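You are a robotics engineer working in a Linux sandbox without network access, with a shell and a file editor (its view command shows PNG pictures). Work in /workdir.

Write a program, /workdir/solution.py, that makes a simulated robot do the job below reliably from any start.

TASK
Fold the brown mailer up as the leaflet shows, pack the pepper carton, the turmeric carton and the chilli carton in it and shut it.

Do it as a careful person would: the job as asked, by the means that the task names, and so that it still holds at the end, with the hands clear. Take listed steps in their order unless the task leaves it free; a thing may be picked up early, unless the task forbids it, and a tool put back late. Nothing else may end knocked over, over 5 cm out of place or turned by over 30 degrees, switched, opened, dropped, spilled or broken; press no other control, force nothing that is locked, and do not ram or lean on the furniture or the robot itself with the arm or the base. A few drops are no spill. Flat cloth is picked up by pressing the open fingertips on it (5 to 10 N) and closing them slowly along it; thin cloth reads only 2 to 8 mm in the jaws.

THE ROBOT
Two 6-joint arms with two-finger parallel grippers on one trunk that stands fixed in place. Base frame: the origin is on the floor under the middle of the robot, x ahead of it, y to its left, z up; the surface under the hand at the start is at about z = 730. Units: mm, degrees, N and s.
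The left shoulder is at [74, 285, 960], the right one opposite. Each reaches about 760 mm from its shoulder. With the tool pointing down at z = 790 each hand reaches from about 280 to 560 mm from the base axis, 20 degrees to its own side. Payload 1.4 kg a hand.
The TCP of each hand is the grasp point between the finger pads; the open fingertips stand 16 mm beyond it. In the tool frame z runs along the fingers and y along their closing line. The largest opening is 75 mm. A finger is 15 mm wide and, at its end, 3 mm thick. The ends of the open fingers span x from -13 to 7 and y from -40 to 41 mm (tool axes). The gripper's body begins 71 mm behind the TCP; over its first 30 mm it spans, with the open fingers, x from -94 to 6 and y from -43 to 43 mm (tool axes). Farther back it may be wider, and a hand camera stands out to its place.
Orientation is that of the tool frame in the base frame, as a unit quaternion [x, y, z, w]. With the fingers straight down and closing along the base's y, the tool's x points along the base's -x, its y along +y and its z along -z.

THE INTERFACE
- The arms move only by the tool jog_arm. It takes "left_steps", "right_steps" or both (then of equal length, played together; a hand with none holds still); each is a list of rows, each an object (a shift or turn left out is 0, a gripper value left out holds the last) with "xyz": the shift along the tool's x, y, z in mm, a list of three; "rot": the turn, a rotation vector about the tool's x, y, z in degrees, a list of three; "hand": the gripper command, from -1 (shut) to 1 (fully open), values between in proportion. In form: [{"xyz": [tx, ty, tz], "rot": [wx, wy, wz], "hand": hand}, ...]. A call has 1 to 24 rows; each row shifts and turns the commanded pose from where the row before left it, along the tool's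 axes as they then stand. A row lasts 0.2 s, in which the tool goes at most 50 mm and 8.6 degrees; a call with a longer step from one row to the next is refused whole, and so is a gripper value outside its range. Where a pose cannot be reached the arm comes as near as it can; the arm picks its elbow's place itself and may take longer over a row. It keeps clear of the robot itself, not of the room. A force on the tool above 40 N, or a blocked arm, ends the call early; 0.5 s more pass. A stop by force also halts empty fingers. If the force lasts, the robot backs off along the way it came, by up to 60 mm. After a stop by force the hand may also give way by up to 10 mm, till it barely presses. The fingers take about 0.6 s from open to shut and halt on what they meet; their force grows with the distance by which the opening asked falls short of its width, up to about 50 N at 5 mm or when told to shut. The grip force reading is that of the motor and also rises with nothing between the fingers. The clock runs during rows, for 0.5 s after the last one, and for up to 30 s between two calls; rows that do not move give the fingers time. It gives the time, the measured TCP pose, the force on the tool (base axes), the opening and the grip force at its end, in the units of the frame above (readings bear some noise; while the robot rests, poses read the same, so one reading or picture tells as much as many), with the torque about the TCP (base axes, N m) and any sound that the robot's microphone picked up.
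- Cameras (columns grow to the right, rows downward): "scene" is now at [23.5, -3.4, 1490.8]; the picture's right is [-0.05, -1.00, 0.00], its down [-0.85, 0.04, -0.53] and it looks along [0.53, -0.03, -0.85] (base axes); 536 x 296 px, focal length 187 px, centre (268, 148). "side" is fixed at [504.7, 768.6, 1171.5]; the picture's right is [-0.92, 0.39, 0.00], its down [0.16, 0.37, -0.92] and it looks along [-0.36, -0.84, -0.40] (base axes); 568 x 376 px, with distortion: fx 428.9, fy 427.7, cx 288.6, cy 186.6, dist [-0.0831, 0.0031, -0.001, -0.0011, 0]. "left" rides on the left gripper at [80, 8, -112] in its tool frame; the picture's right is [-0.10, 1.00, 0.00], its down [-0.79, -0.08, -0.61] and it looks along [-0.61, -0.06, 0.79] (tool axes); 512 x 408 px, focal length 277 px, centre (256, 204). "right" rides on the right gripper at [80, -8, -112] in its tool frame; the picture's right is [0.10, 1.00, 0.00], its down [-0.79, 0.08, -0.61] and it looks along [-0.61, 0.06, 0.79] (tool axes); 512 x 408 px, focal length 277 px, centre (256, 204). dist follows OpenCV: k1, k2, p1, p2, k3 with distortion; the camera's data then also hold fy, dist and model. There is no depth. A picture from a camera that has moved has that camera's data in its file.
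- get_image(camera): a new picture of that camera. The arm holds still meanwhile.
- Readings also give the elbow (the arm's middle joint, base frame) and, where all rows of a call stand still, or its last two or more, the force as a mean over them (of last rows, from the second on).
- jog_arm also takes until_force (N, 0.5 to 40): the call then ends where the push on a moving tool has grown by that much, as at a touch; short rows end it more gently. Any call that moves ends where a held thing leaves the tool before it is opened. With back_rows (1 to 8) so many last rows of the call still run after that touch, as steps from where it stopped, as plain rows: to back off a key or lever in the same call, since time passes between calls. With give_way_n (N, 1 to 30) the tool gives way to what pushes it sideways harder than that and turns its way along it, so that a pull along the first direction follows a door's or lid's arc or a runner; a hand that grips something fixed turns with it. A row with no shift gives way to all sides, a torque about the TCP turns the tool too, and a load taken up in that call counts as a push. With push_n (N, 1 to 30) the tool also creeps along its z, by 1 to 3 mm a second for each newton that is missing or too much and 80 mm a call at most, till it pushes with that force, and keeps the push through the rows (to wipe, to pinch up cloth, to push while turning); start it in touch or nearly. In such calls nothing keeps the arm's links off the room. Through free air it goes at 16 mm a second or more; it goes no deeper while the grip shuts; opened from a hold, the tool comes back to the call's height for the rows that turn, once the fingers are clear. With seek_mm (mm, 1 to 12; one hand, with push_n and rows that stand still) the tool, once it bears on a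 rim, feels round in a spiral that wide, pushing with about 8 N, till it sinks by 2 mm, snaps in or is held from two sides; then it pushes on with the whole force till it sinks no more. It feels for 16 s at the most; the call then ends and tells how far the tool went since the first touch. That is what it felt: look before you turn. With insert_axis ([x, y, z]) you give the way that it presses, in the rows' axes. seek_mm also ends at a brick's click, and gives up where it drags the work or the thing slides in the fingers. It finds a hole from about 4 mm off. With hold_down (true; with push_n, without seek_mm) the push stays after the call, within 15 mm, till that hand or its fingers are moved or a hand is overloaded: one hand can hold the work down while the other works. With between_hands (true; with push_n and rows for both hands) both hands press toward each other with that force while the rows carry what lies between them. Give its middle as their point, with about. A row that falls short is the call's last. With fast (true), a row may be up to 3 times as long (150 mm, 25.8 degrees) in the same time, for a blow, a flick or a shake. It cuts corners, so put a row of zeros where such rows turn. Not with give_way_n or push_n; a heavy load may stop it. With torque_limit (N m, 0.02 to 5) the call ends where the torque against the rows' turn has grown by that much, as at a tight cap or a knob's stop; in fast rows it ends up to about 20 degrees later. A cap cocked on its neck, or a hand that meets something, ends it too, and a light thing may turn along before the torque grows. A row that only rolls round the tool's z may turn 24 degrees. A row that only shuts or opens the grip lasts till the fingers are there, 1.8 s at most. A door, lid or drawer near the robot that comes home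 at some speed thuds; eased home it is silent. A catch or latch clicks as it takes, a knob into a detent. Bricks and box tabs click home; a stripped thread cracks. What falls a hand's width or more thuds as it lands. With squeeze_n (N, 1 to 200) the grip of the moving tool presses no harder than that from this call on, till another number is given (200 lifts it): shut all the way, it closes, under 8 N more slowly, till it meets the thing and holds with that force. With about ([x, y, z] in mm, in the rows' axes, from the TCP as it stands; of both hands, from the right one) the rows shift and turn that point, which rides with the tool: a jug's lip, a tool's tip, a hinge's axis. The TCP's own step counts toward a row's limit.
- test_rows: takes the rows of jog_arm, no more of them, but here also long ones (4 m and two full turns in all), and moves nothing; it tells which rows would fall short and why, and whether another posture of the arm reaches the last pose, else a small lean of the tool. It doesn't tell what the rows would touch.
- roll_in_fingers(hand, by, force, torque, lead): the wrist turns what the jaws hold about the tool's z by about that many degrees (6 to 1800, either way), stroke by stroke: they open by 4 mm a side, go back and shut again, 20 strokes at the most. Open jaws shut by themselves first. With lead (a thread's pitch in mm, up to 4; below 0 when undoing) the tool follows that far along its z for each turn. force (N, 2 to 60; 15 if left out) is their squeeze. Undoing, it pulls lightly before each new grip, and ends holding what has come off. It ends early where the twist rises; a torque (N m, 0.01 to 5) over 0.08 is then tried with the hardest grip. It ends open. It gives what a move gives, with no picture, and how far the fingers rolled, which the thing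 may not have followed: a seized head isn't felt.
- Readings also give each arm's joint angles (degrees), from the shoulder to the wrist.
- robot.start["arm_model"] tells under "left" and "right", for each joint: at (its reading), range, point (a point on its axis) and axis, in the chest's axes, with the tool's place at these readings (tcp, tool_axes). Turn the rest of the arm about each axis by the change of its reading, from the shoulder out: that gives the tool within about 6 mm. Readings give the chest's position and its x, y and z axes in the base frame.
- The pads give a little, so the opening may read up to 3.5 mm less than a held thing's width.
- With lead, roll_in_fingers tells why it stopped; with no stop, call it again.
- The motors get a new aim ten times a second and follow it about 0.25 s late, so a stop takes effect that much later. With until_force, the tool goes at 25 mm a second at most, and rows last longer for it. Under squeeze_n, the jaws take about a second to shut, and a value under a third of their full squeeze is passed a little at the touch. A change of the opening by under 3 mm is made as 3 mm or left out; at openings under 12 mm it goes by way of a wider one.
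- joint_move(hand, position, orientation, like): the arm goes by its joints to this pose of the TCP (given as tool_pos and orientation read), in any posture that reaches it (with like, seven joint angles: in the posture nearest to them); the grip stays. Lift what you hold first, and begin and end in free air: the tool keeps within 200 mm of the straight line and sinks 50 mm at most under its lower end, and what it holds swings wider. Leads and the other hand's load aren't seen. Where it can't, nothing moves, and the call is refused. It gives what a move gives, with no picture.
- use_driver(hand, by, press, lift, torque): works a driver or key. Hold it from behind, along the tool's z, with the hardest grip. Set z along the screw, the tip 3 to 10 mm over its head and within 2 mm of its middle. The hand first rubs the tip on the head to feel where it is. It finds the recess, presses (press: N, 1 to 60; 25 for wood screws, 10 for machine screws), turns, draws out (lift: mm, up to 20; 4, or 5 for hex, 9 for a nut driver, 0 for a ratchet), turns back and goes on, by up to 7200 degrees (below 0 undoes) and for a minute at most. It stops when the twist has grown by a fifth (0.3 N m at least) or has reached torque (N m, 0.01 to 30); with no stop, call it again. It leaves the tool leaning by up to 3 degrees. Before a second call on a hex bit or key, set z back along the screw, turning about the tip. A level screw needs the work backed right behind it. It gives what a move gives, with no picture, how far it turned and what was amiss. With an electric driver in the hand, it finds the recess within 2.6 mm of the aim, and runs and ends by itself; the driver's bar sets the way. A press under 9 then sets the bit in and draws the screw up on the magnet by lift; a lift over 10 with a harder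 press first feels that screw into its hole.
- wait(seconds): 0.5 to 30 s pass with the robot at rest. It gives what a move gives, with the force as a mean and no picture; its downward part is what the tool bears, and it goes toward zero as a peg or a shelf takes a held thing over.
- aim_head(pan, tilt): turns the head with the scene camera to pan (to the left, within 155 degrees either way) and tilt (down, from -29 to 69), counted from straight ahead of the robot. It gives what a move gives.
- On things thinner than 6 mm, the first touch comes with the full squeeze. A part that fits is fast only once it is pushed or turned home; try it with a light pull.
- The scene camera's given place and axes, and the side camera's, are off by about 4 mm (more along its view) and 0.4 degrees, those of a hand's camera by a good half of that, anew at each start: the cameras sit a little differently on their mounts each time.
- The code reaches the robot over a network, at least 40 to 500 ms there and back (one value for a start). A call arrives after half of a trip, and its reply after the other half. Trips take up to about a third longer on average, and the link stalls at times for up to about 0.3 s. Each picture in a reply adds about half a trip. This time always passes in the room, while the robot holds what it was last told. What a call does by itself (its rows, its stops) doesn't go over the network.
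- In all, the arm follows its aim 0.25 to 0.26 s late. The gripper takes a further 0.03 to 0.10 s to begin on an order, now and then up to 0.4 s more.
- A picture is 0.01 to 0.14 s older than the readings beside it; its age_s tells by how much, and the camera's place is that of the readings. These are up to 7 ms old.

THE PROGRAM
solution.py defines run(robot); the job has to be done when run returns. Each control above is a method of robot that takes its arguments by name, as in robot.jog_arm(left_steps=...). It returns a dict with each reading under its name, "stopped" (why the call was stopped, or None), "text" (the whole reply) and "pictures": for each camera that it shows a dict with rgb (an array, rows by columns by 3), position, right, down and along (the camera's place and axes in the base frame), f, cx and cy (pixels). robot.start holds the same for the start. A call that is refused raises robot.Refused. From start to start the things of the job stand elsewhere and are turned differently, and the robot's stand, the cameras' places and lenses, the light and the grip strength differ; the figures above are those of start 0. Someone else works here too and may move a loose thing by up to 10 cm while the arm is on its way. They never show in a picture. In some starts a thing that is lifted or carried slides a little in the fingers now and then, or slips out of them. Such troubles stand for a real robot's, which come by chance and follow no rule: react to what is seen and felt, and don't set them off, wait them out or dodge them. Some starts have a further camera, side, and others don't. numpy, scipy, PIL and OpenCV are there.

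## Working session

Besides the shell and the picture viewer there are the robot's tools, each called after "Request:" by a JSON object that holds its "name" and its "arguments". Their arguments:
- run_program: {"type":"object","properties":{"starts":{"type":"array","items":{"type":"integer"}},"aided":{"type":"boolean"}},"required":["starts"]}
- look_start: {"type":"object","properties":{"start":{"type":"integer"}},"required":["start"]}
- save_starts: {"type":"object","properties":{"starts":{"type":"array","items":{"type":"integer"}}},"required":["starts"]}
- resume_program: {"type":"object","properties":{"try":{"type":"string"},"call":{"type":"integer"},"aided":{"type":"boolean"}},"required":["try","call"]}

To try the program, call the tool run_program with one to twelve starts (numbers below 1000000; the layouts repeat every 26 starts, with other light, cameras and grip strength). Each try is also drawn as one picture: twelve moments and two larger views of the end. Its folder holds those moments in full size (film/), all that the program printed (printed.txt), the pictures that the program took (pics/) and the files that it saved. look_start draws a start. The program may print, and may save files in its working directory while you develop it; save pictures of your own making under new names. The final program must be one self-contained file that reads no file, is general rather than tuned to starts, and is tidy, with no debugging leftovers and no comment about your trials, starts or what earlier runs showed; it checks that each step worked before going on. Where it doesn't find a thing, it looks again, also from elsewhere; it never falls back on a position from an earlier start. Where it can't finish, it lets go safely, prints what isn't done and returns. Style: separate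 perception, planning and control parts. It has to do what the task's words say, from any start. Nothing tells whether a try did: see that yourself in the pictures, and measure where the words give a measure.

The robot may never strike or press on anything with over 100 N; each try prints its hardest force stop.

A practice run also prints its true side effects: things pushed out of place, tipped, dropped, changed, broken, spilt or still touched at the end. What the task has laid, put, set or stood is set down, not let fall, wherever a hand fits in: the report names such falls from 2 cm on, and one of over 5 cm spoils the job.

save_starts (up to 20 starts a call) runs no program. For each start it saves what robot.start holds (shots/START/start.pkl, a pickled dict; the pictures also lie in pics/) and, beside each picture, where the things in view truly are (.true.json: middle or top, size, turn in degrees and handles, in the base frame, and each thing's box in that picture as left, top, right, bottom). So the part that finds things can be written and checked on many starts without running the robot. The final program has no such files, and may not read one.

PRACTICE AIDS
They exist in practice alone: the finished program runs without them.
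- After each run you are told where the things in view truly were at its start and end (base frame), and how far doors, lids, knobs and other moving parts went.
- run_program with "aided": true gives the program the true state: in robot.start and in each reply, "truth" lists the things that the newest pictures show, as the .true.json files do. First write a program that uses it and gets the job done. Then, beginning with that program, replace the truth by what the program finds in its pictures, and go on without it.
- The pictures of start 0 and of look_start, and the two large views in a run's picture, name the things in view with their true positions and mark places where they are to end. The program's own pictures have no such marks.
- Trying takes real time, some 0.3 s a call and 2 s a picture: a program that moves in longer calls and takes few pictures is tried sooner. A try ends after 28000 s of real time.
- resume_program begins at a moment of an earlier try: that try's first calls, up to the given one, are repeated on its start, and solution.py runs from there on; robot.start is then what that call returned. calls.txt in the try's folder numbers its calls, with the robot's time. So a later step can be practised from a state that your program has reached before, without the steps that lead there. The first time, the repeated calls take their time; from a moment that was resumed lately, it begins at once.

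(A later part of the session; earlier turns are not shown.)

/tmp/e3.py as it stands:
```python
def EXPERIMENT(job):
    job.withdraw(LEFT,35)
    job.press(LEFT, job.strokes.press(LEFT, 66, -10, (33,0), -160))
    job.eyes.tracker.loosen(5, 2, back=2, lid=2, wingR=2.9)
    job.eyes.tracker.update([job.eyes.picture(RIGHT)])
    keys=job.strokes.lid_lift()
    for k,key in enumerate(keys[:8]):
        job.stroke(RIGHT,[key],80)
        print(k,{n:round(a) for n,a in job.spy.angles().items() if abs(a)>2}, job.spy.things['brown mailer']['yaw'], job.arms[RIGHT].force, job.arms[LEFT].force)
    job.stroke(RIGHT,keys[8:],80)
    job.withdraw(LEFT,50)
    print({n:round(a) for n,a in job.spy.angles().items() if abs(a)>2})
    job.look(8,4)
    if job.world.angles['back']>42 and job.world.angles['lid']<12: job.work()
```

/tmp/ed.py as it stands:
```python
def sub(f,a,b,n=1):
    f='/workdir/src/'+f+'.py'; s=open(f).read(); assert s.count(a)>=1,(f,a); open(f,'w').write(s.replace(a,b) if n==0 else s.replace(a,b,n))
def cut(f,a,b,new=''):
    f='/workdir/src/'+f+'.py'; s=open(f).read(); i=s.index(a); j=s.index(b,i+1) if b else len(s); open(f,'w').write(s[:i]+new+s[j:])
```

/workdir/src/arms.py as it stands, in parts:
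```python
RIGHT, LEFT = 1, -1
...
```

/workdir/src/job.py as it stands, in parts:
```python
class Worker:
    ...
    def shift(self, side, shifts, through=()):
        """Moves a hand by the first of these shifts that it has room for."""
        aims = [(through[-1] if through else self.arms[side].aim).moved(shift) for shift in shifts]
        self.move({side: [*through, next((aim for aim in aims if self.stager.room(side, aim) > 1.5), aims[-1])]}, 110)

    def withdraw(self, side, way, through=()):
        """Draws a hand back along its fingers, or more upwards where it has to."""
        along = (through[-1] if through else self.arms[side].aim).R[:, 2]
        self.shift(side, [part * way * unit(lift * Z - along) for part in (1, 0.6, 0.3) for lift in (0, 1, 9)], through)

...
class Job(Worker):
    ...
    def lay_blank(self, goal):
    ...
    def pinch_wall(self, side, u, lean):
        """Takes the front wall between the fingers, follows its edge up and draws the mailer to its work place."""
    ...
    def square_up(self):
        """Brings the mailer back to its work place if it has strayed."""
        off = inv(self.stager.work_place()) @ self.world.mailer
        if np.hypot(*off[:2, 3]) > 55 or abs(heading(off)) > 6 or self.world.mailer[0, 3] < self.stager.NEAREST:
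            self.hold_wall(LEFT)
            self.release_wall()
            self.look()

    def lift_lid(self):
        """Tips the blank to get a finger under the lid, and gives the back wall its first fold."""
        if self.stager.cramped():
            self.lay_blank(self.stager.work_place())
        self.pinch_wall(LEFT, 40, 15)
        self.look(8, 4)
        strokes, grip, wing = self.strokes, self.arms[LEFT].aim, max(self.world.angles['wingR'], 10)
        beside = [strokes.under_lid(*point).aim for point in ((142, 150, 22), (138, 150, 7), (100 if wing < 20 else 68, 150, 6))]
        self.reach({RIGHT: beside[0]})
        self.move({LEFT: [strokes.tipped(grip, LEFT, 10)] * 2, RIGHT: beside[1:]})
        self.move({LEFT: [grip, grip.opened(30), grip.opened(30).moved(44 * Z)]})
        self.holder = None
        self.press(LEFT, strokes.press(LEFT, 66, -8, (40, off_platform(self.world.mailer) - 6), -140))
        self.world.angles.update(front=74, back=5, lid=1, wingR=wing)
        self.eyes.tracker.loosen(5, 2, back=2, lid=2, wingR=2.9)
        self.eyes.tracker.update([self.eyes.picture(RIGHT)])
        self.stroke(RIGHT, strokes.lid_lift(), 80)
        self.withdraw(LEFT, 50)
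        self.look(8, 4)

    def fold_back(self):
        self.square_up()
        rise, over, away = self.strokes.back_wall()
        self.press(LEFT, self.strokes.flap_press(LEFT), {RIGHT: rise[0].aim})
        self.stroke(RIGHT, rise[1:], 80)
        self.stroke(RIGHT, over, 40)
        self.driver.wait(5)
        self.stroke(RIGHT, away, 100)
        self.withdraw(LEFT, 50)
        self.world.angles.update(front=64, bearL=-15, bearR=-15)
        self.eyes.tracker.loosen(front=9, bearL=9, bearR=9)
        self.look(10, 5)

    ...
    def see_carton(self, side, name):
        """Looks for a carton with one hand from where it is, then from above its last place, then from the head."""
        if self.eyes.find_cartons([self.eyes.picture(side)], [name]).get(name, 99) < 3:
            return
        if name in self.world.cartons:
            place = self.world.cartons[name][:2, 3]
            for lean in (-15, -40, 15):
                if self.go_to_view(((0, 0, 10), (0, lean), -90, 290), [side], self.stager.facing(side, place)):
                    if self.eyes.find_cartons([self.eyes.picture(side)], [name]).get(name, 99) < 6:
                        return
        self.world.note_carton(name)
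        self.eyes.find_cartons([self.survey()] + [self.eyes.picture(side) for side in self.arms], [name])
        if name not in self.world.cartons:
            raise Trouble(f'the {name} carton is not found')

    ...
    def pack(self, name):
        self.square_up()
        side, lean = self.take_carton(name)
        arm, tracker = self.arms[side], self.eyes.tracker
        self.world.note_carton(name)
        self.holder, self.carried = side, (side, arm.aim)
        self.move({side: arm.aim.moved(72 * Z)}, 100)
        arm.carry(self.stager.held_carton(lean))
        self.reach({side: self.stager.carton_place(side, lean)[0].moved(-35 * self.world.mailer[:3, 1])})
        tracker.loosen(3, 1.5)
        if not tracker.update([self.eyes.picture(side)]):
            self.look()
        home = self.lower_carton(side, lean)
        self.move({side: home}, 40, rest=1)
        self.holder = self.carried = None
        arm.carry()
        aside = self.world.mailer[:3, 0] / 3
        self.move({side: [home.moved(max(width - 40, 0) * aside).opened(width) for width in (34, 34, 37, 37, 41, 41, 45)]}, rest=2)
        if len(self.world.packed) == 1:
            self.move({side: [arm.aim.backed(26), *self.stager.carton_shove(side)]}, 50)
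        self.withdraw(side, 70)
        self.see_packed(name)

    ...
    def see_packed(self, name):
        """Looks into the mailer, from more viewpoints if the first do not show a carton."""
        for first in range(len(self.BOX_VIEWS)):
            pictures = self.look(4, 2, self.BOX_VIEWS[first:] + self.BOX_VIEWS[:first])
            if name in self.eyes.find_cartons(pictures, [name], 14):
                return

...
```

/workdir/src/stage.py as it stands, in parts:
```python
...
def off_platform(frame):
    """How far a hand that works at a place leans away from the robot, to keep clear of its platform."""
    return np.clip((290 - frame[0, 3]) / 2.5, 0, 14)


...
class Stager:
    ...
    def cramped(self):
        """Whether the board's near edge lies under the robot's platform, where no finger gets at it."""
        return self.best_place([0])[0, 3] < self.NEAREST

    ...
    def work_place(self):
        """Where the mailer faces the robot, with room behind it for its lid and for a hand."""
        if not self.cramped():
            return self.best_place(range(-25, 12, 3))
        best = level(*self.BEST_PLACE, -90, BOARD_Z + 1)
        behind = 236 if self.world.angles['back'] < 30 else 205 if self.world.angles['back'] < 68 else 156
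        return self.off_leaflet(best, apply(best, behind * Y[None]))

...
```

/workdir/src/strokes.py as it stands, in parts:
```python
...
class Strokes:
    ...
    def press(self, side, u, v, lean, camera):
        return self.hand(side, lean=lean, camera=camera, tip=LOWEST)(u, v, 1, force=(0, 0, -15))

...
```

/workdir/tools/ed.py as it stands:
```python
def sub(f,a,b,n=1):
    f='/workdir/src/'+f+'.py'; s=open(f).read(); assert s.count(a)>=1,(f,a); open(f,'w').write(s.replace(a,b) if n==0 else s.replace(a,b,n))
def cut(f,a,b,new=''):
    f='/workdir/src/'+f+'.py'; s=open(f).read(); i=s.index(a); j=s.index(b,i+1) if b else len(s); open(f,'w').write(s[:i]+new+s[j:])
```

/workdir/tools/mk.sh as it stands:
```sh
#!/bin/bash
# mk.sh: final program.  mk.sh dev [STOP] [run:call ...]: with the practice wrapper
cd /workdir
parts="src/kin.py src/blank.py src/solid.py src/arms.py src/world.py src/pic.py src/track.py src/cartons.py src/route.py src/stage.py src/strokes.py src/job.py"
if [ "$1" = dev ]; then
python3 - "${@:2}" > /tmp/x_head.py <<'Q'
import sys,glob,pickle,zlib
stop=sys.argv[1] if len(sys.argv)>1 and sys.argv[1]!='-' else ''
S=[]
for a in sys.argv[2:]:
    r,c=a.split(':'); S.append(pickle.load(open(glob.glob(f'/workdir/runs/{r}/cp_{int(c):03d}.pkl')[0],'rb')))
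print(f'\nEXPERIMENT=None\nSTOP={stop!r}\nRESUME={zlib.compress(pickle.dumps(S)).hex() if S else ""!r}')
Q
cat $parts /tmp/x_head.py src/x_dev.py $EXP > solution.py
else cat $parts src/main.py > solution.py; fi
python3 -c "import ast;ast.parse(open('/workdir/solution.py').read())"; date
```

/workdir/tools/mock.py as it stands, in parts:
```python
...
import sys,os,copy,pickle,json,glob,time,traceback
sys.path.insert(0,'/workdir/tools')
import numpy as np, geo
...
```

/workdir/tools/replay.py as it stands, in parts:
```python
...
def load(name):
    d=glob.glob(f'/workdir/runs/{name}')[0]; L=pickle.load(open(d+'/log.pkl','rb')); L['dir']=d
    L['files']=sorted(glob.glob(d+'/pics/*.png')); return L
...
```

```bash
cd /workdir; sed -n 12,60p runs/060_start208/trace.txt | cut -c1-200; cat > /tmp/g3.py <<'E'
from replay import *
L=load('060_start208')
for c,e in enumerate(L['log']):
    r=e['reply']
    for k in r:
        if 'out of reach' in k: print(c+191,k,r[k], r['left_tool_pos'], r['left_joint angles'], len(e['args']['left_steps']))
E
tools/py /tmp/g3.py; cat src/route.py
```

```text
#202 303s run/EXPERIMENT M254,14,-96 back=102 lid=2 |r [53 16 66] F[-1  4 -0] w0
#203 307s run/EXPERIMENT M254,14,-96 back=45 wingL=-1 |r [149 136  41] F[ 0  0 -1] w0
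#204 308s withdraw/shift M254,16,-97 outerL=0 |l [83 -3 42] F[ 1  0 -2] w0
#205 312s go_to_view/reach M254,16,-97
#207 312s look1 rl 0.84 1.1s dM[ 1.5 -2.8  0.6] back?=45:+1 wingR=24:+1 lid?=1:-2
#207 312s == folding the back wall up
#208 318s pinch_wall/reach M254,16,-97
#209 319s hold_wall/pinch_wall M254,16,-97 |l [ 38 -54  27] F[-0  0  2] w50
#209 319s TROUBLE left hand out of reach, approached as far as the arm can
#210 321s withdraw/shift M254,16,-97 |l [ 50 -42  73] F[-2  1 -1] w50
#211 322s clear_hands/shift M254,16,-97 |r [203  86 199] F[-1 -1 -2] w75
#212 324s clear_hands/shift M254,16,-97 |l [ 88 -46 199] F[-0 -0 -2] w50
#213 327s go_to_view/reach M254,16,-97
#215 327s look2 rl 0.88 0.9s dM[ 1.  -2.4  0.5] front=72:+0
#216 329s go_to_view/reach M254,16,-97
#218 329s look3 rl 0.84 0.2s dM[ 1.6 -2.7  0.7]
#218 329s == folding the back wall up
#219 334s pinch_wall/reach M254,16,-97
#220 336s hold_wall/pinch_wall M254,16,-97 |l [ 38 -55  29] F[ 1 -1  1] w50
#220 336s TROUBLE left hand out of reach, approached as far as the arm can
#221 337s withdraw/shift M254,16,-97 |l [ 51 -44  73] F[ 0  0 -2] w50
#222 339s clear_hands/shift M254,16,-97 |r [204  86 197] F[-1 -1 -1] w75
#223 340s clear_hands/shift M254,16,-97 |l [ 88 -49 199] F[-1 -0 -2] w50
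#224 343s go_to_view/reach M254,16,-97
#226 343s look4 rl 0.88 0.8s dM[ 0.8 -2.1  0.5] front=72:+0
#227 346s go_to_view/reach M254,16,-97
#229 346s look5 rl 0.86 0.2s dM[ 1.  -3.2  0.7]
#229 346s == folding the back wall up
#230 351s pinch_wall/reach M254,16,-97
#231 352s hold_wall/pinch_wall M254,16,-97 |l [ 39 -55  30] F[-0 -0  1] w50
#231 352s TROUBLE left hand out of reach, approached as far as the arm can
#232 354s withdraw/shift M254,16,-97 |l [ 51 -44  76] F[-1 -0 -2] w50
#233 355s clear_hands/shift M254,16,-97 |r [203  86 198] F[ 0  0 -3] w75
#234 357s clear_hands/shift M254,16,-97 |l [ 89 -48 198] F[-1 -0 -2] w50
#235 360s go_to_view/reach M254,16,-97
#237 360s look6 rl 0.88 0.7s dM[ 1.4 -2.4  0.5] front=72:+0
#238 362s go_to_view/reach M254,16,-97
#240 362s look7 rl 0.85 0.2s dM[ 1.5 -3.4  0.6]
209 left hand out of reach, approached as far as the arm can row 5 (row 5: the arm would meet the robot's body; short by 8.0 mm and 0.0 degrees) [206.8, 52.3, 785.2] [53.6, 22.3, 0.0, 126.0, 27.5, 69.6, -44.7] 10
220 left hand out of reach, approached as far as the arm can row 5 (row 5: the arm would meet the robot's body; short by 9.0 mm and 0.0 degrees) [205.9, 51.7, 787.2] [53.6, 21.9, 0.0, 126.0, 27.8, 69.4, -44.4] 10
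231 left hand out of reach, approached as far as the arm can row 5 (row 5: the arm would meet the robot's body; short by 11.0 mm and 0.0 degrees) [205.9, 53.2, 788.0] [53.6, 21.5, 0.0, 126.2, 27.9, 69.6, -44.3] 10


class Router:
    """Finds ways through free air, past the things on the board and the other arm."""
    ROOM = 14.0

    def __init__(self, arms, world):
        self.arms, self.world = arms, world

    def clearance(self, solids, things, other):
        """How far an arm is from the board and the things on it, and from the rest of the robot."""
        points, radii = solids.beads()
        room = min((self.world.headroom(points) - radii).min(), solids.distances(things).min(initial=99))
        return np.array([room, min((part.distances(points) - radii).min() for part in (TRUNK, other)) - 6])

    def steps(self, arm, stations):
        """Joint angles and openings along straight lines in joint space, a row apart."""
        path = []
        for (q0, w0), (q1, w1) in zip(stations, stations[1:]):
            poses = [arm.kin.fk(q0 + (q1 - q0) * t) for t in np.linspace(0, 1, 5)]
            D = [inv(a) @ b for a, b in zip(poses, poses[1:])]
            rows = max(max(np.linalg.norm(d[:3, 3]) / 36, np.linalg.norm(rotvec(d[:3, :3])) / 8.0) for d in D) * 4
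            rows = max(1, int(np.ceil(max(rows, np.abs(q1 - q0).max() / 12, abs(w1 - w0) / 25))))
            path += [(q0 + (q1 - q0) * t, w0 + (w1 - w0) * t) for t in np.arange(1, rows + 1) / rows]
        return path

    @staticmethod
    def straightened(arm, first, last):
        """Aims on the straight line between two others, turned as the joints would turn them on their way."""
        q0, q1 = arm.solve(first), arm.solve(last)
        return [replace(first.towards(last, t), R=arm.pose_at(q0 + (q1 - q0) * t)[:3, :3]) for t in (0.25, 0.5, 0.75)]

    def candidates(self, arm, goal):
        """Paths over and round things, each with its cost. A load goes straight, so that it stays over the board."""
        start = arm.aim.moved(np.zeros(3))
        for height, aside in product((0, 45, 80, 125, 175, 210, 240), (0, 70, 150)):
            vias = []
            for aim in (start, goal):
                lift = max(0.0, BOARD_Z + height - aim.point[2])
                over = aim.moved(lift * Z + np.clip(260 - aim.point[0], 0, lift) * X)
                vias.append([over, over.moved(-arm.side * aside * Y)][:2 if aside else 1])
            far = arm.loaded and np.linalg.norm(goal.point - start.point) > 80
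            between = self.straightened(arm, vias[0][-1], vias[1][-1]) if far else []
            stations = [(arm.solve(a), a.opening) for a in [start] + vias[0] + between + vias[1][::-1] + [goal]]
            stations = stations[:1] + [s for s in stations[1:-1] if arm.kin.margin(s[0]) > 1] + stations[-1:]
            stations = [s for k, s in enumerate(stations) if k == 0 or np.abs(s[0] - stations[k - 1][0]).max() > 0.01 or s[1] != stations[k - 1][1]]
            path = self.steps(arm, stations) or stations
            yield len(path) + arm.loaded * (height + 4 * aside), path

    def way(self, side, goal, other_aim):
        """The shortest free path of one arm to an aim, and how far its clearance falls short."""
        arm, mate = self.arms[side], self.arms[-side]
        if arm.margin(goal) < 0:
            raise NoWay(f'the {arm.name} hand does not reach {goal.point.round()}')
        things, other = self.world.obstacles(), mate.solids(mate.solve(other_aim), other_aim.opening)
        gap = lambda q, w: self.clearance(arm.solids(q, w), things, other)
        first = (arm.solve(arm.aim.moved(np.zeros(3))), arm.aim.opening)
        last = (arm.solve(goal), goal.opening)
        ends = [(first[0], gap(*first)), (last[0], np.maximum(gap(*last), [-99, 8]))]
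        needed = lambda q: np.minimum(self.ROOM, np.minimum(*[g - 1 + 0.5 * np.abs(q - end).max() for end, g in ends]))
        best = None
        for _, path in sorted(self.candidates(arm, goal), key=lambda candidate: candidate[0]):
            short = 0.0
            for (q0, w0), (q1, w1) in zip([first] + path, path):
                short = max([short] + [max(needed(q) - gap(q, max(w0, w1))) for q in ((q0 + q1) / 2, q1)])
                if best and short >= best[1]:
                    break
            if best is None or short < best[1]:
                best = (path, short)
            if short <= 0:
                break
        return best

    def together(self, paths):
        """Whether both arms keep apart when they run their paths at once."""
        at = lambda s, k: self.arms[s].solids(*paths[s][min(k, len(paths[s]) - 1)])
        gaps = []
        for k in range(max(map(len, paths.values()))):
            points, radii = at(LEFT, k).beads()
            gaps.append((at(RIGHT, k).distances(points) - radii).min())
        return min(gaps) > min(30.0, gaps[0] - 1, gaps[-1] - 1)

    def plan(self, goals):
        """A list of moves, each with the paths of one arm or both."""
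        if len(goals) == 1:
            (side, goal), = goals.items()
            options = [{side: self.way(side, goal, self.arms[-side].aim)}]
        else:
            options = []
            for s in goals:
                options.append({s: self.way(s, goals[s], self.arms[-s].aim), -s: self.way(-s, goals[-s], goals[s])})
                if max(short for _, short in options[-1].values()) <= 0:
                    break
        worst = lambda option: max(short for _, short in option.values())
        option = min(options, key=worst)
        if worst(option) > self.ROOM - 4:
            raise NoWay(f'no free way ({worst(option):.0f} mm short)')
        paths = {s: path for s, (path, _) in option.items()}
        return [paths] if len(paths) == 2 and self.together(paths) else [{s: p} for s, p in paths.items()]
```

```bash
cd /workdir; python3 - <<'E'
import sys; sys.path.insert(0,'/workdir/tools')
from ed import *
sub('job',"""        self.press(LEFT, strokes.press(LEFT, 66, -8, (40, off_platform(self.world.mailer) - 6), -140))
""","""        self.press(LEFT, strokes.press(LEFT, 66, -10, (33, 0), -160) if cramped else strokes.press(LEFT, 66, -8, (40, -6), -140))
""")
sub('job',"""        if self.stager.cramped():
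            self.lay_blank(self.stager.work_place())
        self.pinch_wall(LEFT, 40, 15)
""","""        if cramped := self.stager.cramped():
            self.lay_blank(self.stager.work_place())
        self.pinch_wall(LEFT, 40, 15)
""")
sub('job',"""    def fold_back(self):
        self.square_up()
""","""    def fold_back(self):
        if self.stager.cramped():
            self.lay_blank(self.stager.work_place())
        else:
            self.square_up()
""")
E
EXP=/tmp/e3.py tools/mk.sh dev - 057_start208:190
```

```text
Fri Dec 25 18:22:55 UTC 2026
```

Request:
{"name": "resume_program", "arguments": {"try": "057_start208", "call": 190, "aided": true}}

```text
start 208: the program ran to its end; ended at 786 s after 291 calls; force stops 0; side effects: none; picture: runs/061_start208/film.png
truly, at the start (base frame, mm): brown mailer middle [237.0, -30.0, 741.0], turned -90.0 degrees; pepper carton middle [276.0, 310.0, 748.0], turned -164.0 degrees; brown mailer inside top [241.0, -30.0, 742.0], turned -90.0 degrees; turmeric carton middle [217.0, -333.0, 748.0], turned -117.0 degrees; chilli carton middle [354.0, -392.0, 748.0], turned 95.0 degrees; brown mailer left back ear middle [307.0, 73.0, 741.0], turned to 0.0 degrees (shut 90.0, open 0.0); brown mailer left outer wall middle [237.0, 82.0, 741.0], turned to 0.0 degrees (shut 90.0, open 0.0); brown mailer left wall top middle [237.0, 110.0, 741.0], turned to -0.0 degrees (shut 90.0, open 0.0); brown mailer left inner wall middle [237.0, 138.0, 741.0], turned to -0.0 degrees (shut 90.0, open 0.0); brown mailer right inner wall middle [237.0, -198.0, 741.0], turned to -0.0 degrees (shut 90.0, open 0.0); brown mailer back wall middle [309.0, -30.0, 741.0], turned to -0.0 degrees (shut 90.0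, open 0.0); sample parcel work board middle [305.0, -30.0, 735.0], turned -90.0 degrees; brown mailer left front ear middle [167.0, 73.0, 741.0], turned to -0.0 degrees (shut 90.0, open 0.0); brown mailer left lid wing middle [381.0, 66.0, 741.0], turned to 0.0 degrees (shut 90.0, open 0.0); brown mailer right wall top middle [237.0, -170.0, 741.0], turned to -0.0 degrees (shut 90.0, open 0.0); brown mailer right back ear middle [307.0, -133.0, 741.0], turned to 0.0 degrees (shut 90.0, open 0.0)
truly, at the end (base frame, mm): brown mailer middle [361.0, 4.0, 741.0], turned -94.0 degrees; pepper carton middle [367.0, 47.0, 750.0], turned 86.0 degrees; turmeric carton middle [373.0, 7.0, 750.0], turned -94.0 degrees; chilli carton middle [366.0, -34.0, 750.0], turned 86.0 degrees; brown mailer right wall top middle [356.0, -80.0, 793.0], turned to 90.0 degrees (shut 90.0, open 0.0); brown mailer left wall top middle [367.0, 87.0, 793.0], turned to 92.7 degrees (shut 90.0, open 0.0); brown mailer right lid wing middle [355.0, -69.0, 775.0], turned to 103.3 degrees (shut 90.0, open 0.0); brown mailer left lid wing middle [365.0, 80.0, 775.0], turned to 93.1 degrees (shut 90.0, open 0.0); brown mailer right front ear middle [329.0, -78.0, 766.0], turned to 89.4 degrees (shut 90.0, open 0.0); brown mailer left front ear middle [340.0, 89.0, 766.0], turned to 89.4 degrees (shut 90.0, open 0.0); brown mailer right inner wall middle [356.0, -77.0, 768.0], turned to 89.2 degrees (shut 90.0, open 0.0); brown mailer right outer wall middle [355.0, -82.0, 767.0], turned to 89.5 degrees (shut 90.0, open 0.0); brown mailer left outer wall middle [367.0, 90.0, 767.0], turned to 89.5 degrees (shut 90.0, open 0.0); brown mailer left inner wall middle [367.0, 84.0, 767.0], turned to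 86.5 degrees (shut 90.0, open 0.0); brown mailer lid middle [361.0, 4.0, 794.0], turned to 87.7 degrees (shut 90.0, open 0.0); brown mailer tuck flap middle [317.0, 7.0, 771.0], turned to 91.8 degrees (shut 90.0, open 0.0)
truly, parts that move: brown mailer left back ear turns from 90 (shut) to 0 (open) degrees: 0 at the start, -39.8 to 172 on the way, 89.4 at the end; brown mailer left outer wall turns from 90 (shut) to 0 (open) degrees: 0 at the start, -0.1 to 90.5 on the way, 89.5 at the end; brown mailer left wall top turns from 90 (shut) to 0 (open) degrees: -0 at the start, -0.9 to 103.5 on the way, 92.7 at the end; brown mailer left inner wall turns from 90 (shut) to 0 (open) degrees: -0 at the start, -0 to 105.8 on the way, 86.5 at the end; brown mailer right inner wall turns from 90 (shut) to 0 (open) degrees: -0 at the start, -0 to 108.7 on the way, 89.2 at the end; brown mailer back wall turns from 90 (shut) to 0 (open) degrees: -0 at the start, -0 to 155.9 on the way, 91.5 at the end; brown mailer left front ear turns from 90 (shut) to 0 (open) degrees: -0 at the start, -1 to 166 on the way, 89.4 at the end; brown mailer left lid wing turns from 90 (shut) to 0 (open) degrees: 0 at the start, -10.4 to 172 on the way, 93.1 at the end
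0 {'wingR': 47, 'front': 72} -81.0 [-3.6 -2.1  2. ] [ 0.1  4.2 14.9]
1 {'back': 12, 'wingR': 51, 'lid': 2, 'front': 72} -79.0 [ 1.1 -3.1 -2.8] [ 0.5  4.3 14.8]
2 {'back': 36, 'wingR': 49, 'lid': 4, 'front': 72} -78.0 [ 4.5 -3.1 -4.6] [ 0.1  5.5 15.7]
3 {'back': 60, 'wingR': 35, 'lid': 5, 'front': 72} -78.0 [ 3.9 -3.7 -2.4] [ 0.6  5.7 14.4]
4 {'bearL': -10, 'back': 82, 'wingR': 24, 'lid': 5, 'front': 72} -78.0 [ 5.9 -1.1 -0.7] [ 0.2  3.9 14.1]
5 {'back': 90, 'wingL': -9, 'wingR': 24, 'lid': 4, 'front': 72} -84.0 [ 5.8 -0.3 -2.1] [-1.3  0.7 11.3]
6 {'back': 98, 'wingL': -10, 'wingR': 24, 'lid': 4, 'front': 72} -93.0 [ 5.6 -0.5 -0.4] [-1.3  0.7 11.1]
7 {'back': 101, 'wingL': -10, 'wingR': 24, 'lid': 2, 'front': 72} -96.0 [ 4.3 -0.9 -0.8] [-1.4  0.9 10.4]
{'back': 45, 'wingR': 24, 'front': 72}
#207 312s folding the back wall up
#233 360s folding the ears in
#248 391s folding the ears in
#255 404s folding the ears in
#271 434s folding the ears in
#278 446s rolling the side walls in
#302 494s rolling the side walls in
#324 532s packing the pepper carton
#341 566s packing the turmeric carton
#392 646s packing the chilli carton
While packing the chilli carton: right hand out of reach, approached as far as the arm can.
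#417 681s packing the chilli carton
While packing the chilli carton: the chilli carton is not found.
#431 695s pushing the cartons together
#441 708s shutting the lid
ALL DONE 785.8
```

```bash
cd /workdir; grep -v go_to_view runs/061_start208/trace.txt | awk -F'[# ]' '$2>=341 && $2<=432' | cut -c1-190; cat > /tmp/g3.py <<'E'
from replay import *
L=load('061_start208')
for c,e in enumerate(L['log']):
    r=e['reply']
    for k in r:
        if 'out of reach' in k: print(c+191,k,r[k], r['right_tool_pos'], r['right_joint angles'], len(e['args']['right_steps']))
E
tools/py /tmp/g3.py
```

```text
#341 566s look15 rl 0.89 0.2s dM[ 1.1 -2.8 -0.2] innerL=89:+4 topR=95:-10 tuck=0:+6
#341 566s cartons pepper ~1 at[361.  51.] d[0.5 2.1 0. ] BOX[-44.5  11.3   0.  750. ]
#341 566s == packing the turmeric carton
#342 568s take_carton/reach M352,6,-87
#343 572s pull_carton/reach M352,6,-87
#344 572s cartons turmeric ~1 at[ 217. -333.] d[-5.  -3.1  1.5]
#345 575s pull_carton/reach M352,6,-87
#346 576s take_carton/pull_carton M352,6,-87 |r [ 326 -136   14] F[-1  3 20] w0
#347 578s take_carton/pull_carton M352,6,-87 |r [ 324 -134   16] F[ 3 -4  7] w0
#348 580s take_carton/pull_carton M352,6,-87 |r [290 -55  13] F[ 1 -1  1] w0
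#349 581s take_carton/pull_carton M352,6,-87 |r [296 -69  75] F[-1  0 -1] w60
#350 581s cartons turmeric ~46 at[ 227. -329.] d[  2.  -17.9 -86.5]
#352 585s cartons
#353 588s survey/reach M352,6,-87
#357 589s cartons turmeric ~1 at[ 227. -329.] d[-1.6 -2.8  0.5]
#358 594s take_carton/reach M352,6,-87
#359 599s pull_carton/reach M352,6,-87
#360 599s cartons turmeric ~1 at[ 227. -329.] d[-4.9 -1.9  0.5]
#361 602s pull_carton/reach M352,6,-87
#362 603s take_carton/pull_carton M352,6,-87 |r [ 346 -190    6] F[-0 -1  2] w0
#363 605s take_carton/pull_carton M352,6,-87 |r [ 339 -174    6] F[ 0 -0 -0] w0
#364 606s take_carton/pull_carton M352,6,-87 |r [301 -95   4] F[ 0  2 -1] w0
#365 608s take_carton/pull_carton M352,6,-87 |r [ 309 -101   63] F[-0 -2 -1] w60
#366 608s cartons turmeric ~1 at[ 283. -280.] d[-4.4 -1.  -0.5]
#367 610s take_carton/reach M352,6,-87
#368 612s pull_carton/reach M352,6,-87
#369 612s cartons turmeric ~1 at[ 283. -280.] d[-6.5 -1.8 -0.5]
#370 614s pull_carton/reach M352,6,-87
#371 615s take_carton/pull_carton M352,6,-87 |r [ 287 -136    7] F[-1 -0  2] w28
#372 616s take_carton/pull_carton M352,6,-87 |r [ 285 -120    5] F[1 2 1] w28
#373 618s take_carton/pull_carton M352,6,-87 |r [277 -31   7] F[ 1 -1  1] w28
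#374 620s take_carton/pull_carton M352,6,-87 |r [277 -41  65] F[ 0  1 -1] w60
#375 620s cartons turmeric ~1 at[ 364. -276.] d[-5.   0.2  0.5]
#376 621s take_carton/reach M352,6,-87
#377 624s take_carton/reach M352,6,-87
#378 624s cartons turmeric ~1 at[ 364. -276.] d[-3.8 -0.1  0.5]
#379 626s take_carton/reach M352,6,-87
#380 628s pack/take_carton M352,6,-87 |r [277  -7   3] F[-0 -0  1] w38
#381 630s action2/pack M352,6,-87 |r [276  -5  76] F[ 1 -1 -3] w38
#382 632s pack/reach M352,6,-87
#383 632s look16 r 0.86 0.1s dM[-0.4 -4.4  0.3] topL=90:-4 innerR=84:+7 topR=95:-9 tuck=0:+6
#384 633s lower_carton/reach M352,6,-87
#385 635s pack/lower_carton M352,6,-87 |r [ 8  2 10] F[-1 -0  2] w38
#386 636s action2/pack M352,6,-87 |r [8 3 7] F[-0 -0  1] w38
#387 639s action2/pack M352,6,-87 |r [9 1 6] F[ 0  0 -0] w45
#388 643s action2/pack M352,7,-87 |r [22  5 11] F[-4  1 -1] w0
#389 644s withdraw/shift M352,7,-87 |r [ 20 -30  71] F[-1  1 -1] w0
#392 646s look17 rl 0.86 0.1s dM[ 0.7 -3.  -0.3] topR=95:-10 tuck=0:+7
#392 646s cartons turmeric ~1 at[364.  15.] d[-0.3 -4.2 -1. ] BOX[ -7.4  12.4  -2.  750. ]
#392 646s == packing the chilli carton
#393 649s take_carton/reach M352,7,-87
#394 652s take_carton/reach M352,7,-87
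#395 652s cartons chilli ~1 at[ 410. -431.] d[-2.2 -1.6  1.5]
#396 654s take_carton/reach M352,7,-87
#397 656s take_carton/reach M352,7,-87
#398 656s cartons chilli ~1 at[ 410. -431.] d[-2.  -2.4  0.7]
#399 657s take_carton/reach M352,7,-87
#400 660s pack/take_carton M352,7,-87 back=89 |r [440  33   4] F[ 0 -0  2] w38
#401 661s action2/pack M352,7,-87 |r [442  33  77] F[ 1  3 -1] w38
#402 664s pack/reach M352,7,-87
#403 664s look18 r 0.85 0.1s dM[ 1.  -4.5 -0.2] innerR=84:+7 topR=95:-9 tuck=0:+7
#404 665s lower_carton/reach M352,7,-87
#405 668s pack/lower_carton M352,7,-87 |r [49  3 13] F[-0 -0  1] w38
#406 669s action2/pack M352,7,-87 |r [48  2 11] F[-1 -1  4] w38
#407 672s action2/pack M352,7,-87 |r [48  1 10] F[-0 -0  0] w45
#408 673s withdraw/shift M352,7,-87 |r [ 40 -25  48] F[-2  2 -2] w45
#408 673s TROUBLE right hand out of reach, approached as far as the arm can
#409 674s withdraw/shift M352,7,-87 |r [ 31 -51  89] F[-2  1 -1] w45
#410 676s clear_hands/shift M352,7,-87 |r [ 64 -53 201] F[-1 -0 -1] w45
#411 678s clear_hands/shift M352,7,-87 |l [212 -16 195] F[-0  2 -2] w75
#414 679s look19 rl 0.85 0.2s dM[ 0.6 -3.4 -0.2] topL=90:-4 innerR=85:+7 topR=95:-9 tuck=0:+7
#417 681s look20 rl 0.84 0.1s dM[ 0.5 -3.5 -0.1] innerL=89:+4 topR=95:-10 tuck=0:+7
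#417 681s == packing the chilli carton
#418 681s cartons chilli ~4 at[360. -42.] d[-0.7  3.5  1.5] BOX[ 49.4   5.4   0.  750. ]
#419 685s survey/reach M352,7,-87
#423 686s cartons chilli ~4 at[360. -42.] d[-0.1 -1.2  0. ] BOX[ 49.4   5.4   0.  750. ]
#423 686s TROUBLE the chilli carton is not found
#424 689s withdraw/shift M352,7,-87 |r [ 436 -100  271] F[-1 -1 -1] w75
#425 690s withdraw/shift M352,7,-87 |l [430 -48 289] F[-1 -2 -3] w75
#428 693s look21 rl 0.86 0.2s dM[ 0.8 -2.9 -0.2] innerL=89:+4 innerR=85:+8 topR=95:-10 tuck=0:+7
#431 695s look22 rl 0.85 0.1s dM[ 0.8 -3.4 -0.3] innerL=89:+4 topR=95:-10 tuck=0:+8
#431 695s == pushing the cartons together
#432 697s close_row/reach M352,7,-87
408 right hand out of reach, approached as far as the arm can row 3 (row 3: the arm would meet the robot's body; short by 4.0 mm and 0.0 degrees) [316.1, -26.3, 806.3] [55.5, 27.0, 0.0, 114.7, 23.0, 119.9, 45.7] 4
```

View /workdir/runs/061_start208/film.png

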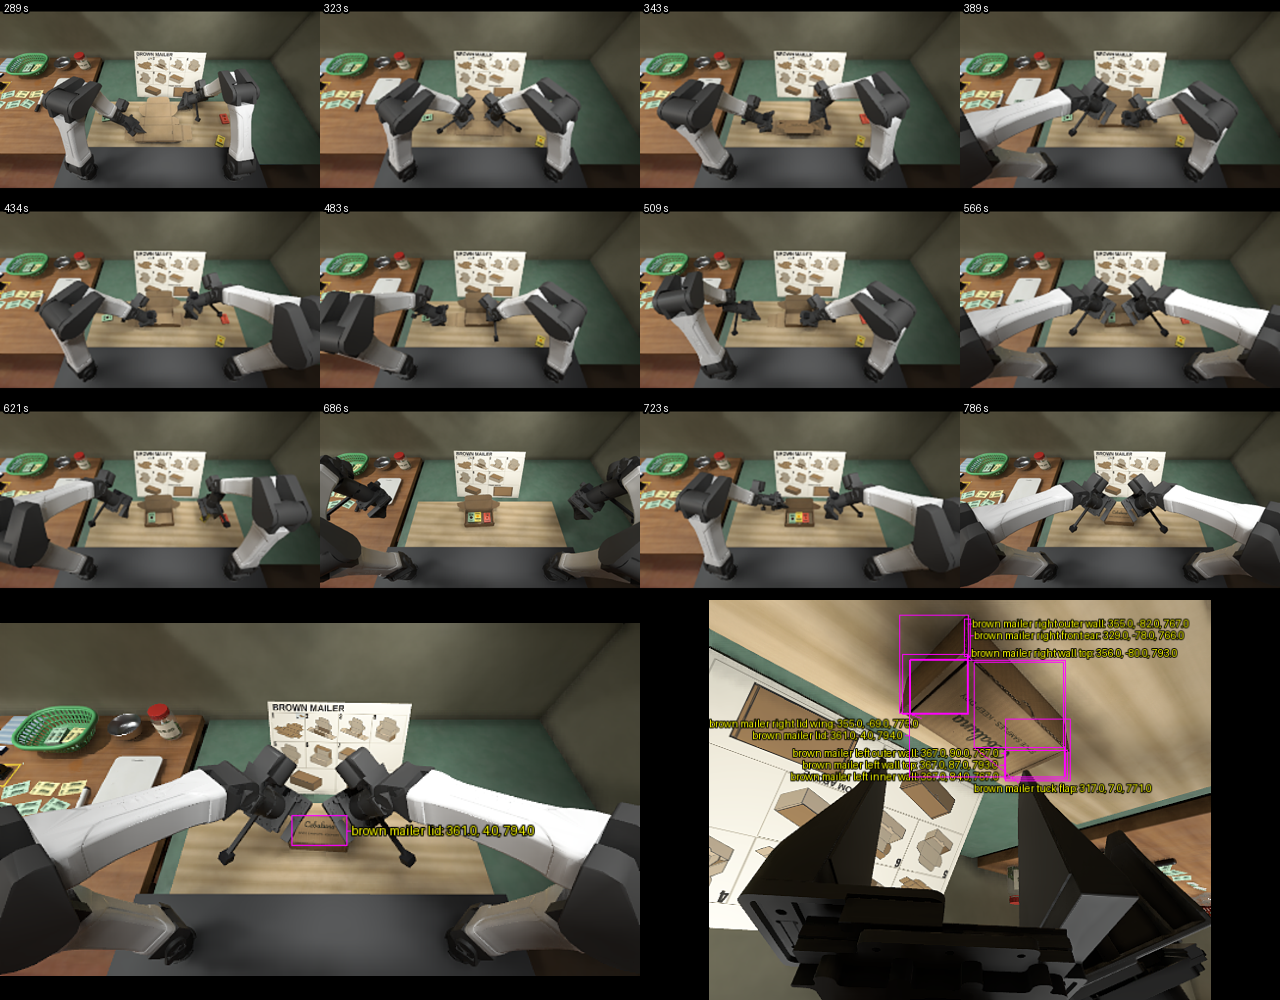

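```bash
cd /workdir; python3 - <<'E'
import sys; sys.path.insert(0,'/workdir/tools')
from ed import *
sub('job',"""        self.withdraw(side, 70)
        self.see_packed(name)""","""        self.shift(side, [70 * Z, 50 * Z])
        self.see_packed(name)""")
sub('job',"carton is not found')","carton is not found on the board')")
E
cat tools/mk.sh; cat src/kin.py src/main.py; sed -n 1,55p src/arms.py
```

```text
#!/bin/bash
# mk.sh: final program.  mk.sh dev [STOP] [run:call ...]: with the practice wrapper
cd /workdir
parts="src/kin.py src/blank.py src/solid.py src/arms.py src/world.py src/pic.py src/track.py src/cartons.py src/route.py src/stage.py src/strokes.py src/job.py"
if [ "$1" = dev ]; then
python3 - "${@:2}" > /tmp/x_head.py <<'Q'
import sys,glob,pickle,zlib
stop=sys.argv[1] if len(sys.argv)>1 and sys.argv[1]!='-' else ''
S=[]
for a in sys.argv[2:]:
    r,c=a.split(':'); S.append(pickle.load(open(glob.glob(f'/workdir/runs/{r}/cp_{int(c):03d}.pkl')[0],'rb')))
print(f'\nEXPERIMENT=None\nSTOP={stop!r}\nRESUME={zlib.compress(pickle.dumps(S)).hex() if S else ""!r}')
Q
cat $parts /tmp/x_head.py src/x_dev.py $EXP > solution.py
else cat $parts src/main.py > solution.py; fi
python3 -c "import ast;ast.parse(open('/workdir/solution.py').read())"; date
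from collections import namedtuple
from contextlib import suppress
from copy import copy
from dataclasses import dataclass, field, replace
from functools import partial
from itertools import product

import cv2
import numpy as np
from scipy.spatial import cKDTree
from scipy.spatial.transform import Rotation as Rot


def unit(v):
    v = np.asarray(v, float)
    return v / np.linalg.norm(v)


def rot(axis, deg):
    return cv2.Rodrigues(unit(axis) * np.radians(deg))[0]


def rotvec(R):
    return Rot.from_matrix(R).as_rotvec(degrees=True)


def from_rotvec(w):
    return cv2.Rodrigues(np.radians(np.asarray(w, float)))[0]


def pose(R=np.eye(3), p=(0, 0, 0)):
    T = np.eye(4)
    T[:3, :3] = R
    T[:3, 3] = p
    return T


def inv(T):
    return pose(T[:3, :3].T, -T[:3, :3].T @ T[:3, 3])


def apply(T, pts):
    return np.asarray(pts, float) @ T[:3, :3].T + T[:3, 3]


def turn_about(point, axis, deg):
    R = rot(axis, deg)
    return pose(R, np.asarray(point, float) - R @ point)


def nudge(point, change):
    """The displacement that turns about a point by a rotation vector and then shifts."""
    R = from_rotvec(change[:3])
    return pose(R, point - R @ point + change[3:])


def wrap(deg):
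    return (deg + 180.0) % 360.0 - 180.0


def level(x, y, yaw, z):
    return pose(rot(Z, yaw), [x, y, z])


def heading(T):
    return np.degrees(np.arctan2(T[1, 0], T[0, 0]))


def climb(score, start, steps, rounds=3):
    """Pattern search for the highest score."""
    best, steps = np.array(start, float), np.array(steps, float)
    value = score(best)
    for _ in range(rounds):
        better = True
        while better:
            better = False
            for move in np.concatenate([np.diag(steps), -np.diag(steps)]):
                if (trial := score(best + move)) > value + 0.05:
                    best, value, better = best + move, trial, True
        steps /= 2
    return best, value


X, Y, Z = np.eye(3)


class Kinematics:
    """Forward and inverse kinematics of one arm, from the robot's own arm model."""
    USED = [0, 1, 3, 4, 5, 6]

    def __init__(self, model, chest):
        pick = lambda key: np.array(model[key], float)[self.USED]
        self.at, self.limits = pick('at'), pick('range')
        self.points = pick('point') + chest
        self.axes = np.array([unit(a) for a in pick('axis')])
        U, _, Vt = np.linalg.svd(np.array(model['tool_axes']).T)
        self.home = pose(U @ Vt, np.array(model['tcp']) + chest)
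        p, a = self.points, self.axes
        self.base = p[0]
        self.sign = np.sign(a[0][2])
        out = np.cross(a[1], Z)
        flat = lambda q: np.array([(q - self.base) @ out, q[2]])
        wrist = p[4] + a[4] * ((p[5] - p[4]) @ a[4])
        self.wrist = apply(inv(self.home), wrist)
        self.shoulder = flat(p[1])
        links = np.diff([flat(p[1]), flat(p[2]), flat(p[3]), flat(wrist)], axis=0)
        self.lengths = np.linalg.norm(links, axis=1)
        self.zero = np.zeros(6)
        self.zero = self.at - self.ik(self.home)

    def frames(self, q):
        """The displacement of each link from the model's posture."""
        T, out = np.eye(4), []
        for point, axis, angle in zip(self.points, self.axes, np.asarray(q) - self.at):
            T = T @ turn_about(point, axis, angle)
            out.append(T)
        return out

    def fk(self, q):
        return self.frames(q)[-1] @ self.home

    def ik(self, T):
        """Elbow-up joint angles for a tool pose. Where it is too far, the elbow is overstretched."""
        R = T[:3, :3]
        w = R @ self.wrist + T[:3, 3] - self.base
        heading = np.arctan2(w[1], w[0])
        out = np.array([np.cos(heading), np.sin(heading), 0.0])
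        side = np.array([-out[1], out[0], 0.0])
        z = R[:, 2]
        pitch = np.arctan2(z @ out, z[2]) % (2 * np.pi)
        a, b, c = self.lengths
        d = np.array([w @ out - c * np.sin(pitch), w[2] + self.base[2] - c * np.cos(pitch)]) - self.shoulder
        n = np.clip(np.hypot(*d), abs(a - b) + 1, a + b - 1e-6)
        upper = np.arctan2(d[0], d[1]) - np.arccos((a * a + n * n - b * b) / (2 * a * n))
        elbow = np.pi - np.arccos((a * a + b * b - n * n) / (2 * a * b)) - (np.hypot(*d) - n) / 100
        swing = np.arcsin(np.clip(z @ side, -1, 1))
        straight = out * np.cos(pitch) - Z * np.sin(pitch)
        roll = np.arctan2(np.cross(straight, R[:, 0]) @ z, straight @ R[:, 0])
        q = np.degrees([self.sign * heading, upper, elbow, pitch - upper - elbow, -self.sign * swing, self.sign * roll])
        return q + self.zero

    def torques(self, q, point, force):
        """Joint torques (N m) that push with this force at this point."""
        return np.array([(T[:3, :3] @ a) @ np.cross(point - apply(T, p), force) / 1000
                         for T, p, a in zip(self.frames(q), self.points, self.axes)])

    def margin(self, q):
        """Degrees left to the nearest joint limit."""
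        room = np.minimum(q - self.limits[:, 0], self.limits[:, 1] - q)
        room[2] -= 20.0
        return float(room.min())


def run(robot):
    job = Job(robot)
    try:
        job.work()
    except (Failure, Trouble, robot.Refused) as failure:
        print(f'Not done: {failure}, and the steps after it.')
        job.give_up()


RIGHT, LEFT = 1, -1
TIP = np.array([0.0, 0.0, 16.0])


class Trouble(Exception):
    """A step that cannot be carried on as planned."""


class NoWay(Trouble):
    """A place to which a hand finds no way."""


class Slip(Trouble):
    """A move that ended because something left the fingers."""


class Failure(Exception):
    """A step that did not work for all its tries."""


@dataclass
class Aim:
    """Where a point of the hand shall be, how the hand is turned and opened, and how hard it pushes there."""
    point: np.ndarray
    R: np.ndarray
    tip: np.ndarray = field(default_factory=TIP.copy)
    force: np.ndarray = field(default_factory=lambda: np.zeros(3))
    opening: float = 0.0

    def pose(self):
        return pose(self.R, self.point - self.R @ self.tip)

    def moved(self, shift):
        return replace(self, point=self.point + shift, force=np.zeros(3))

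    def backed(self, way):
        return self.moved(-way * self.R[:, 2])

    def sunk(self, depth):
        return replace(self, point=self.point - depth * Z)

    def pushing(self, force):
        return replace(self, force=self.force + force)

    def opened(self, opening):
        return replace(self, opening=float(opening))

    def towards(self, goal, t):
        mix = lambda a, b: a + (b - a) * t
        return Aim(mix(self.point, goal.point), self.R @ from_rotvec(t * rotvec(self.R.T @ goal.R)),
                   mix(self.tip, goal.tip), mix(self.force, goal.force), mix(self.opening, goal.opening))
```

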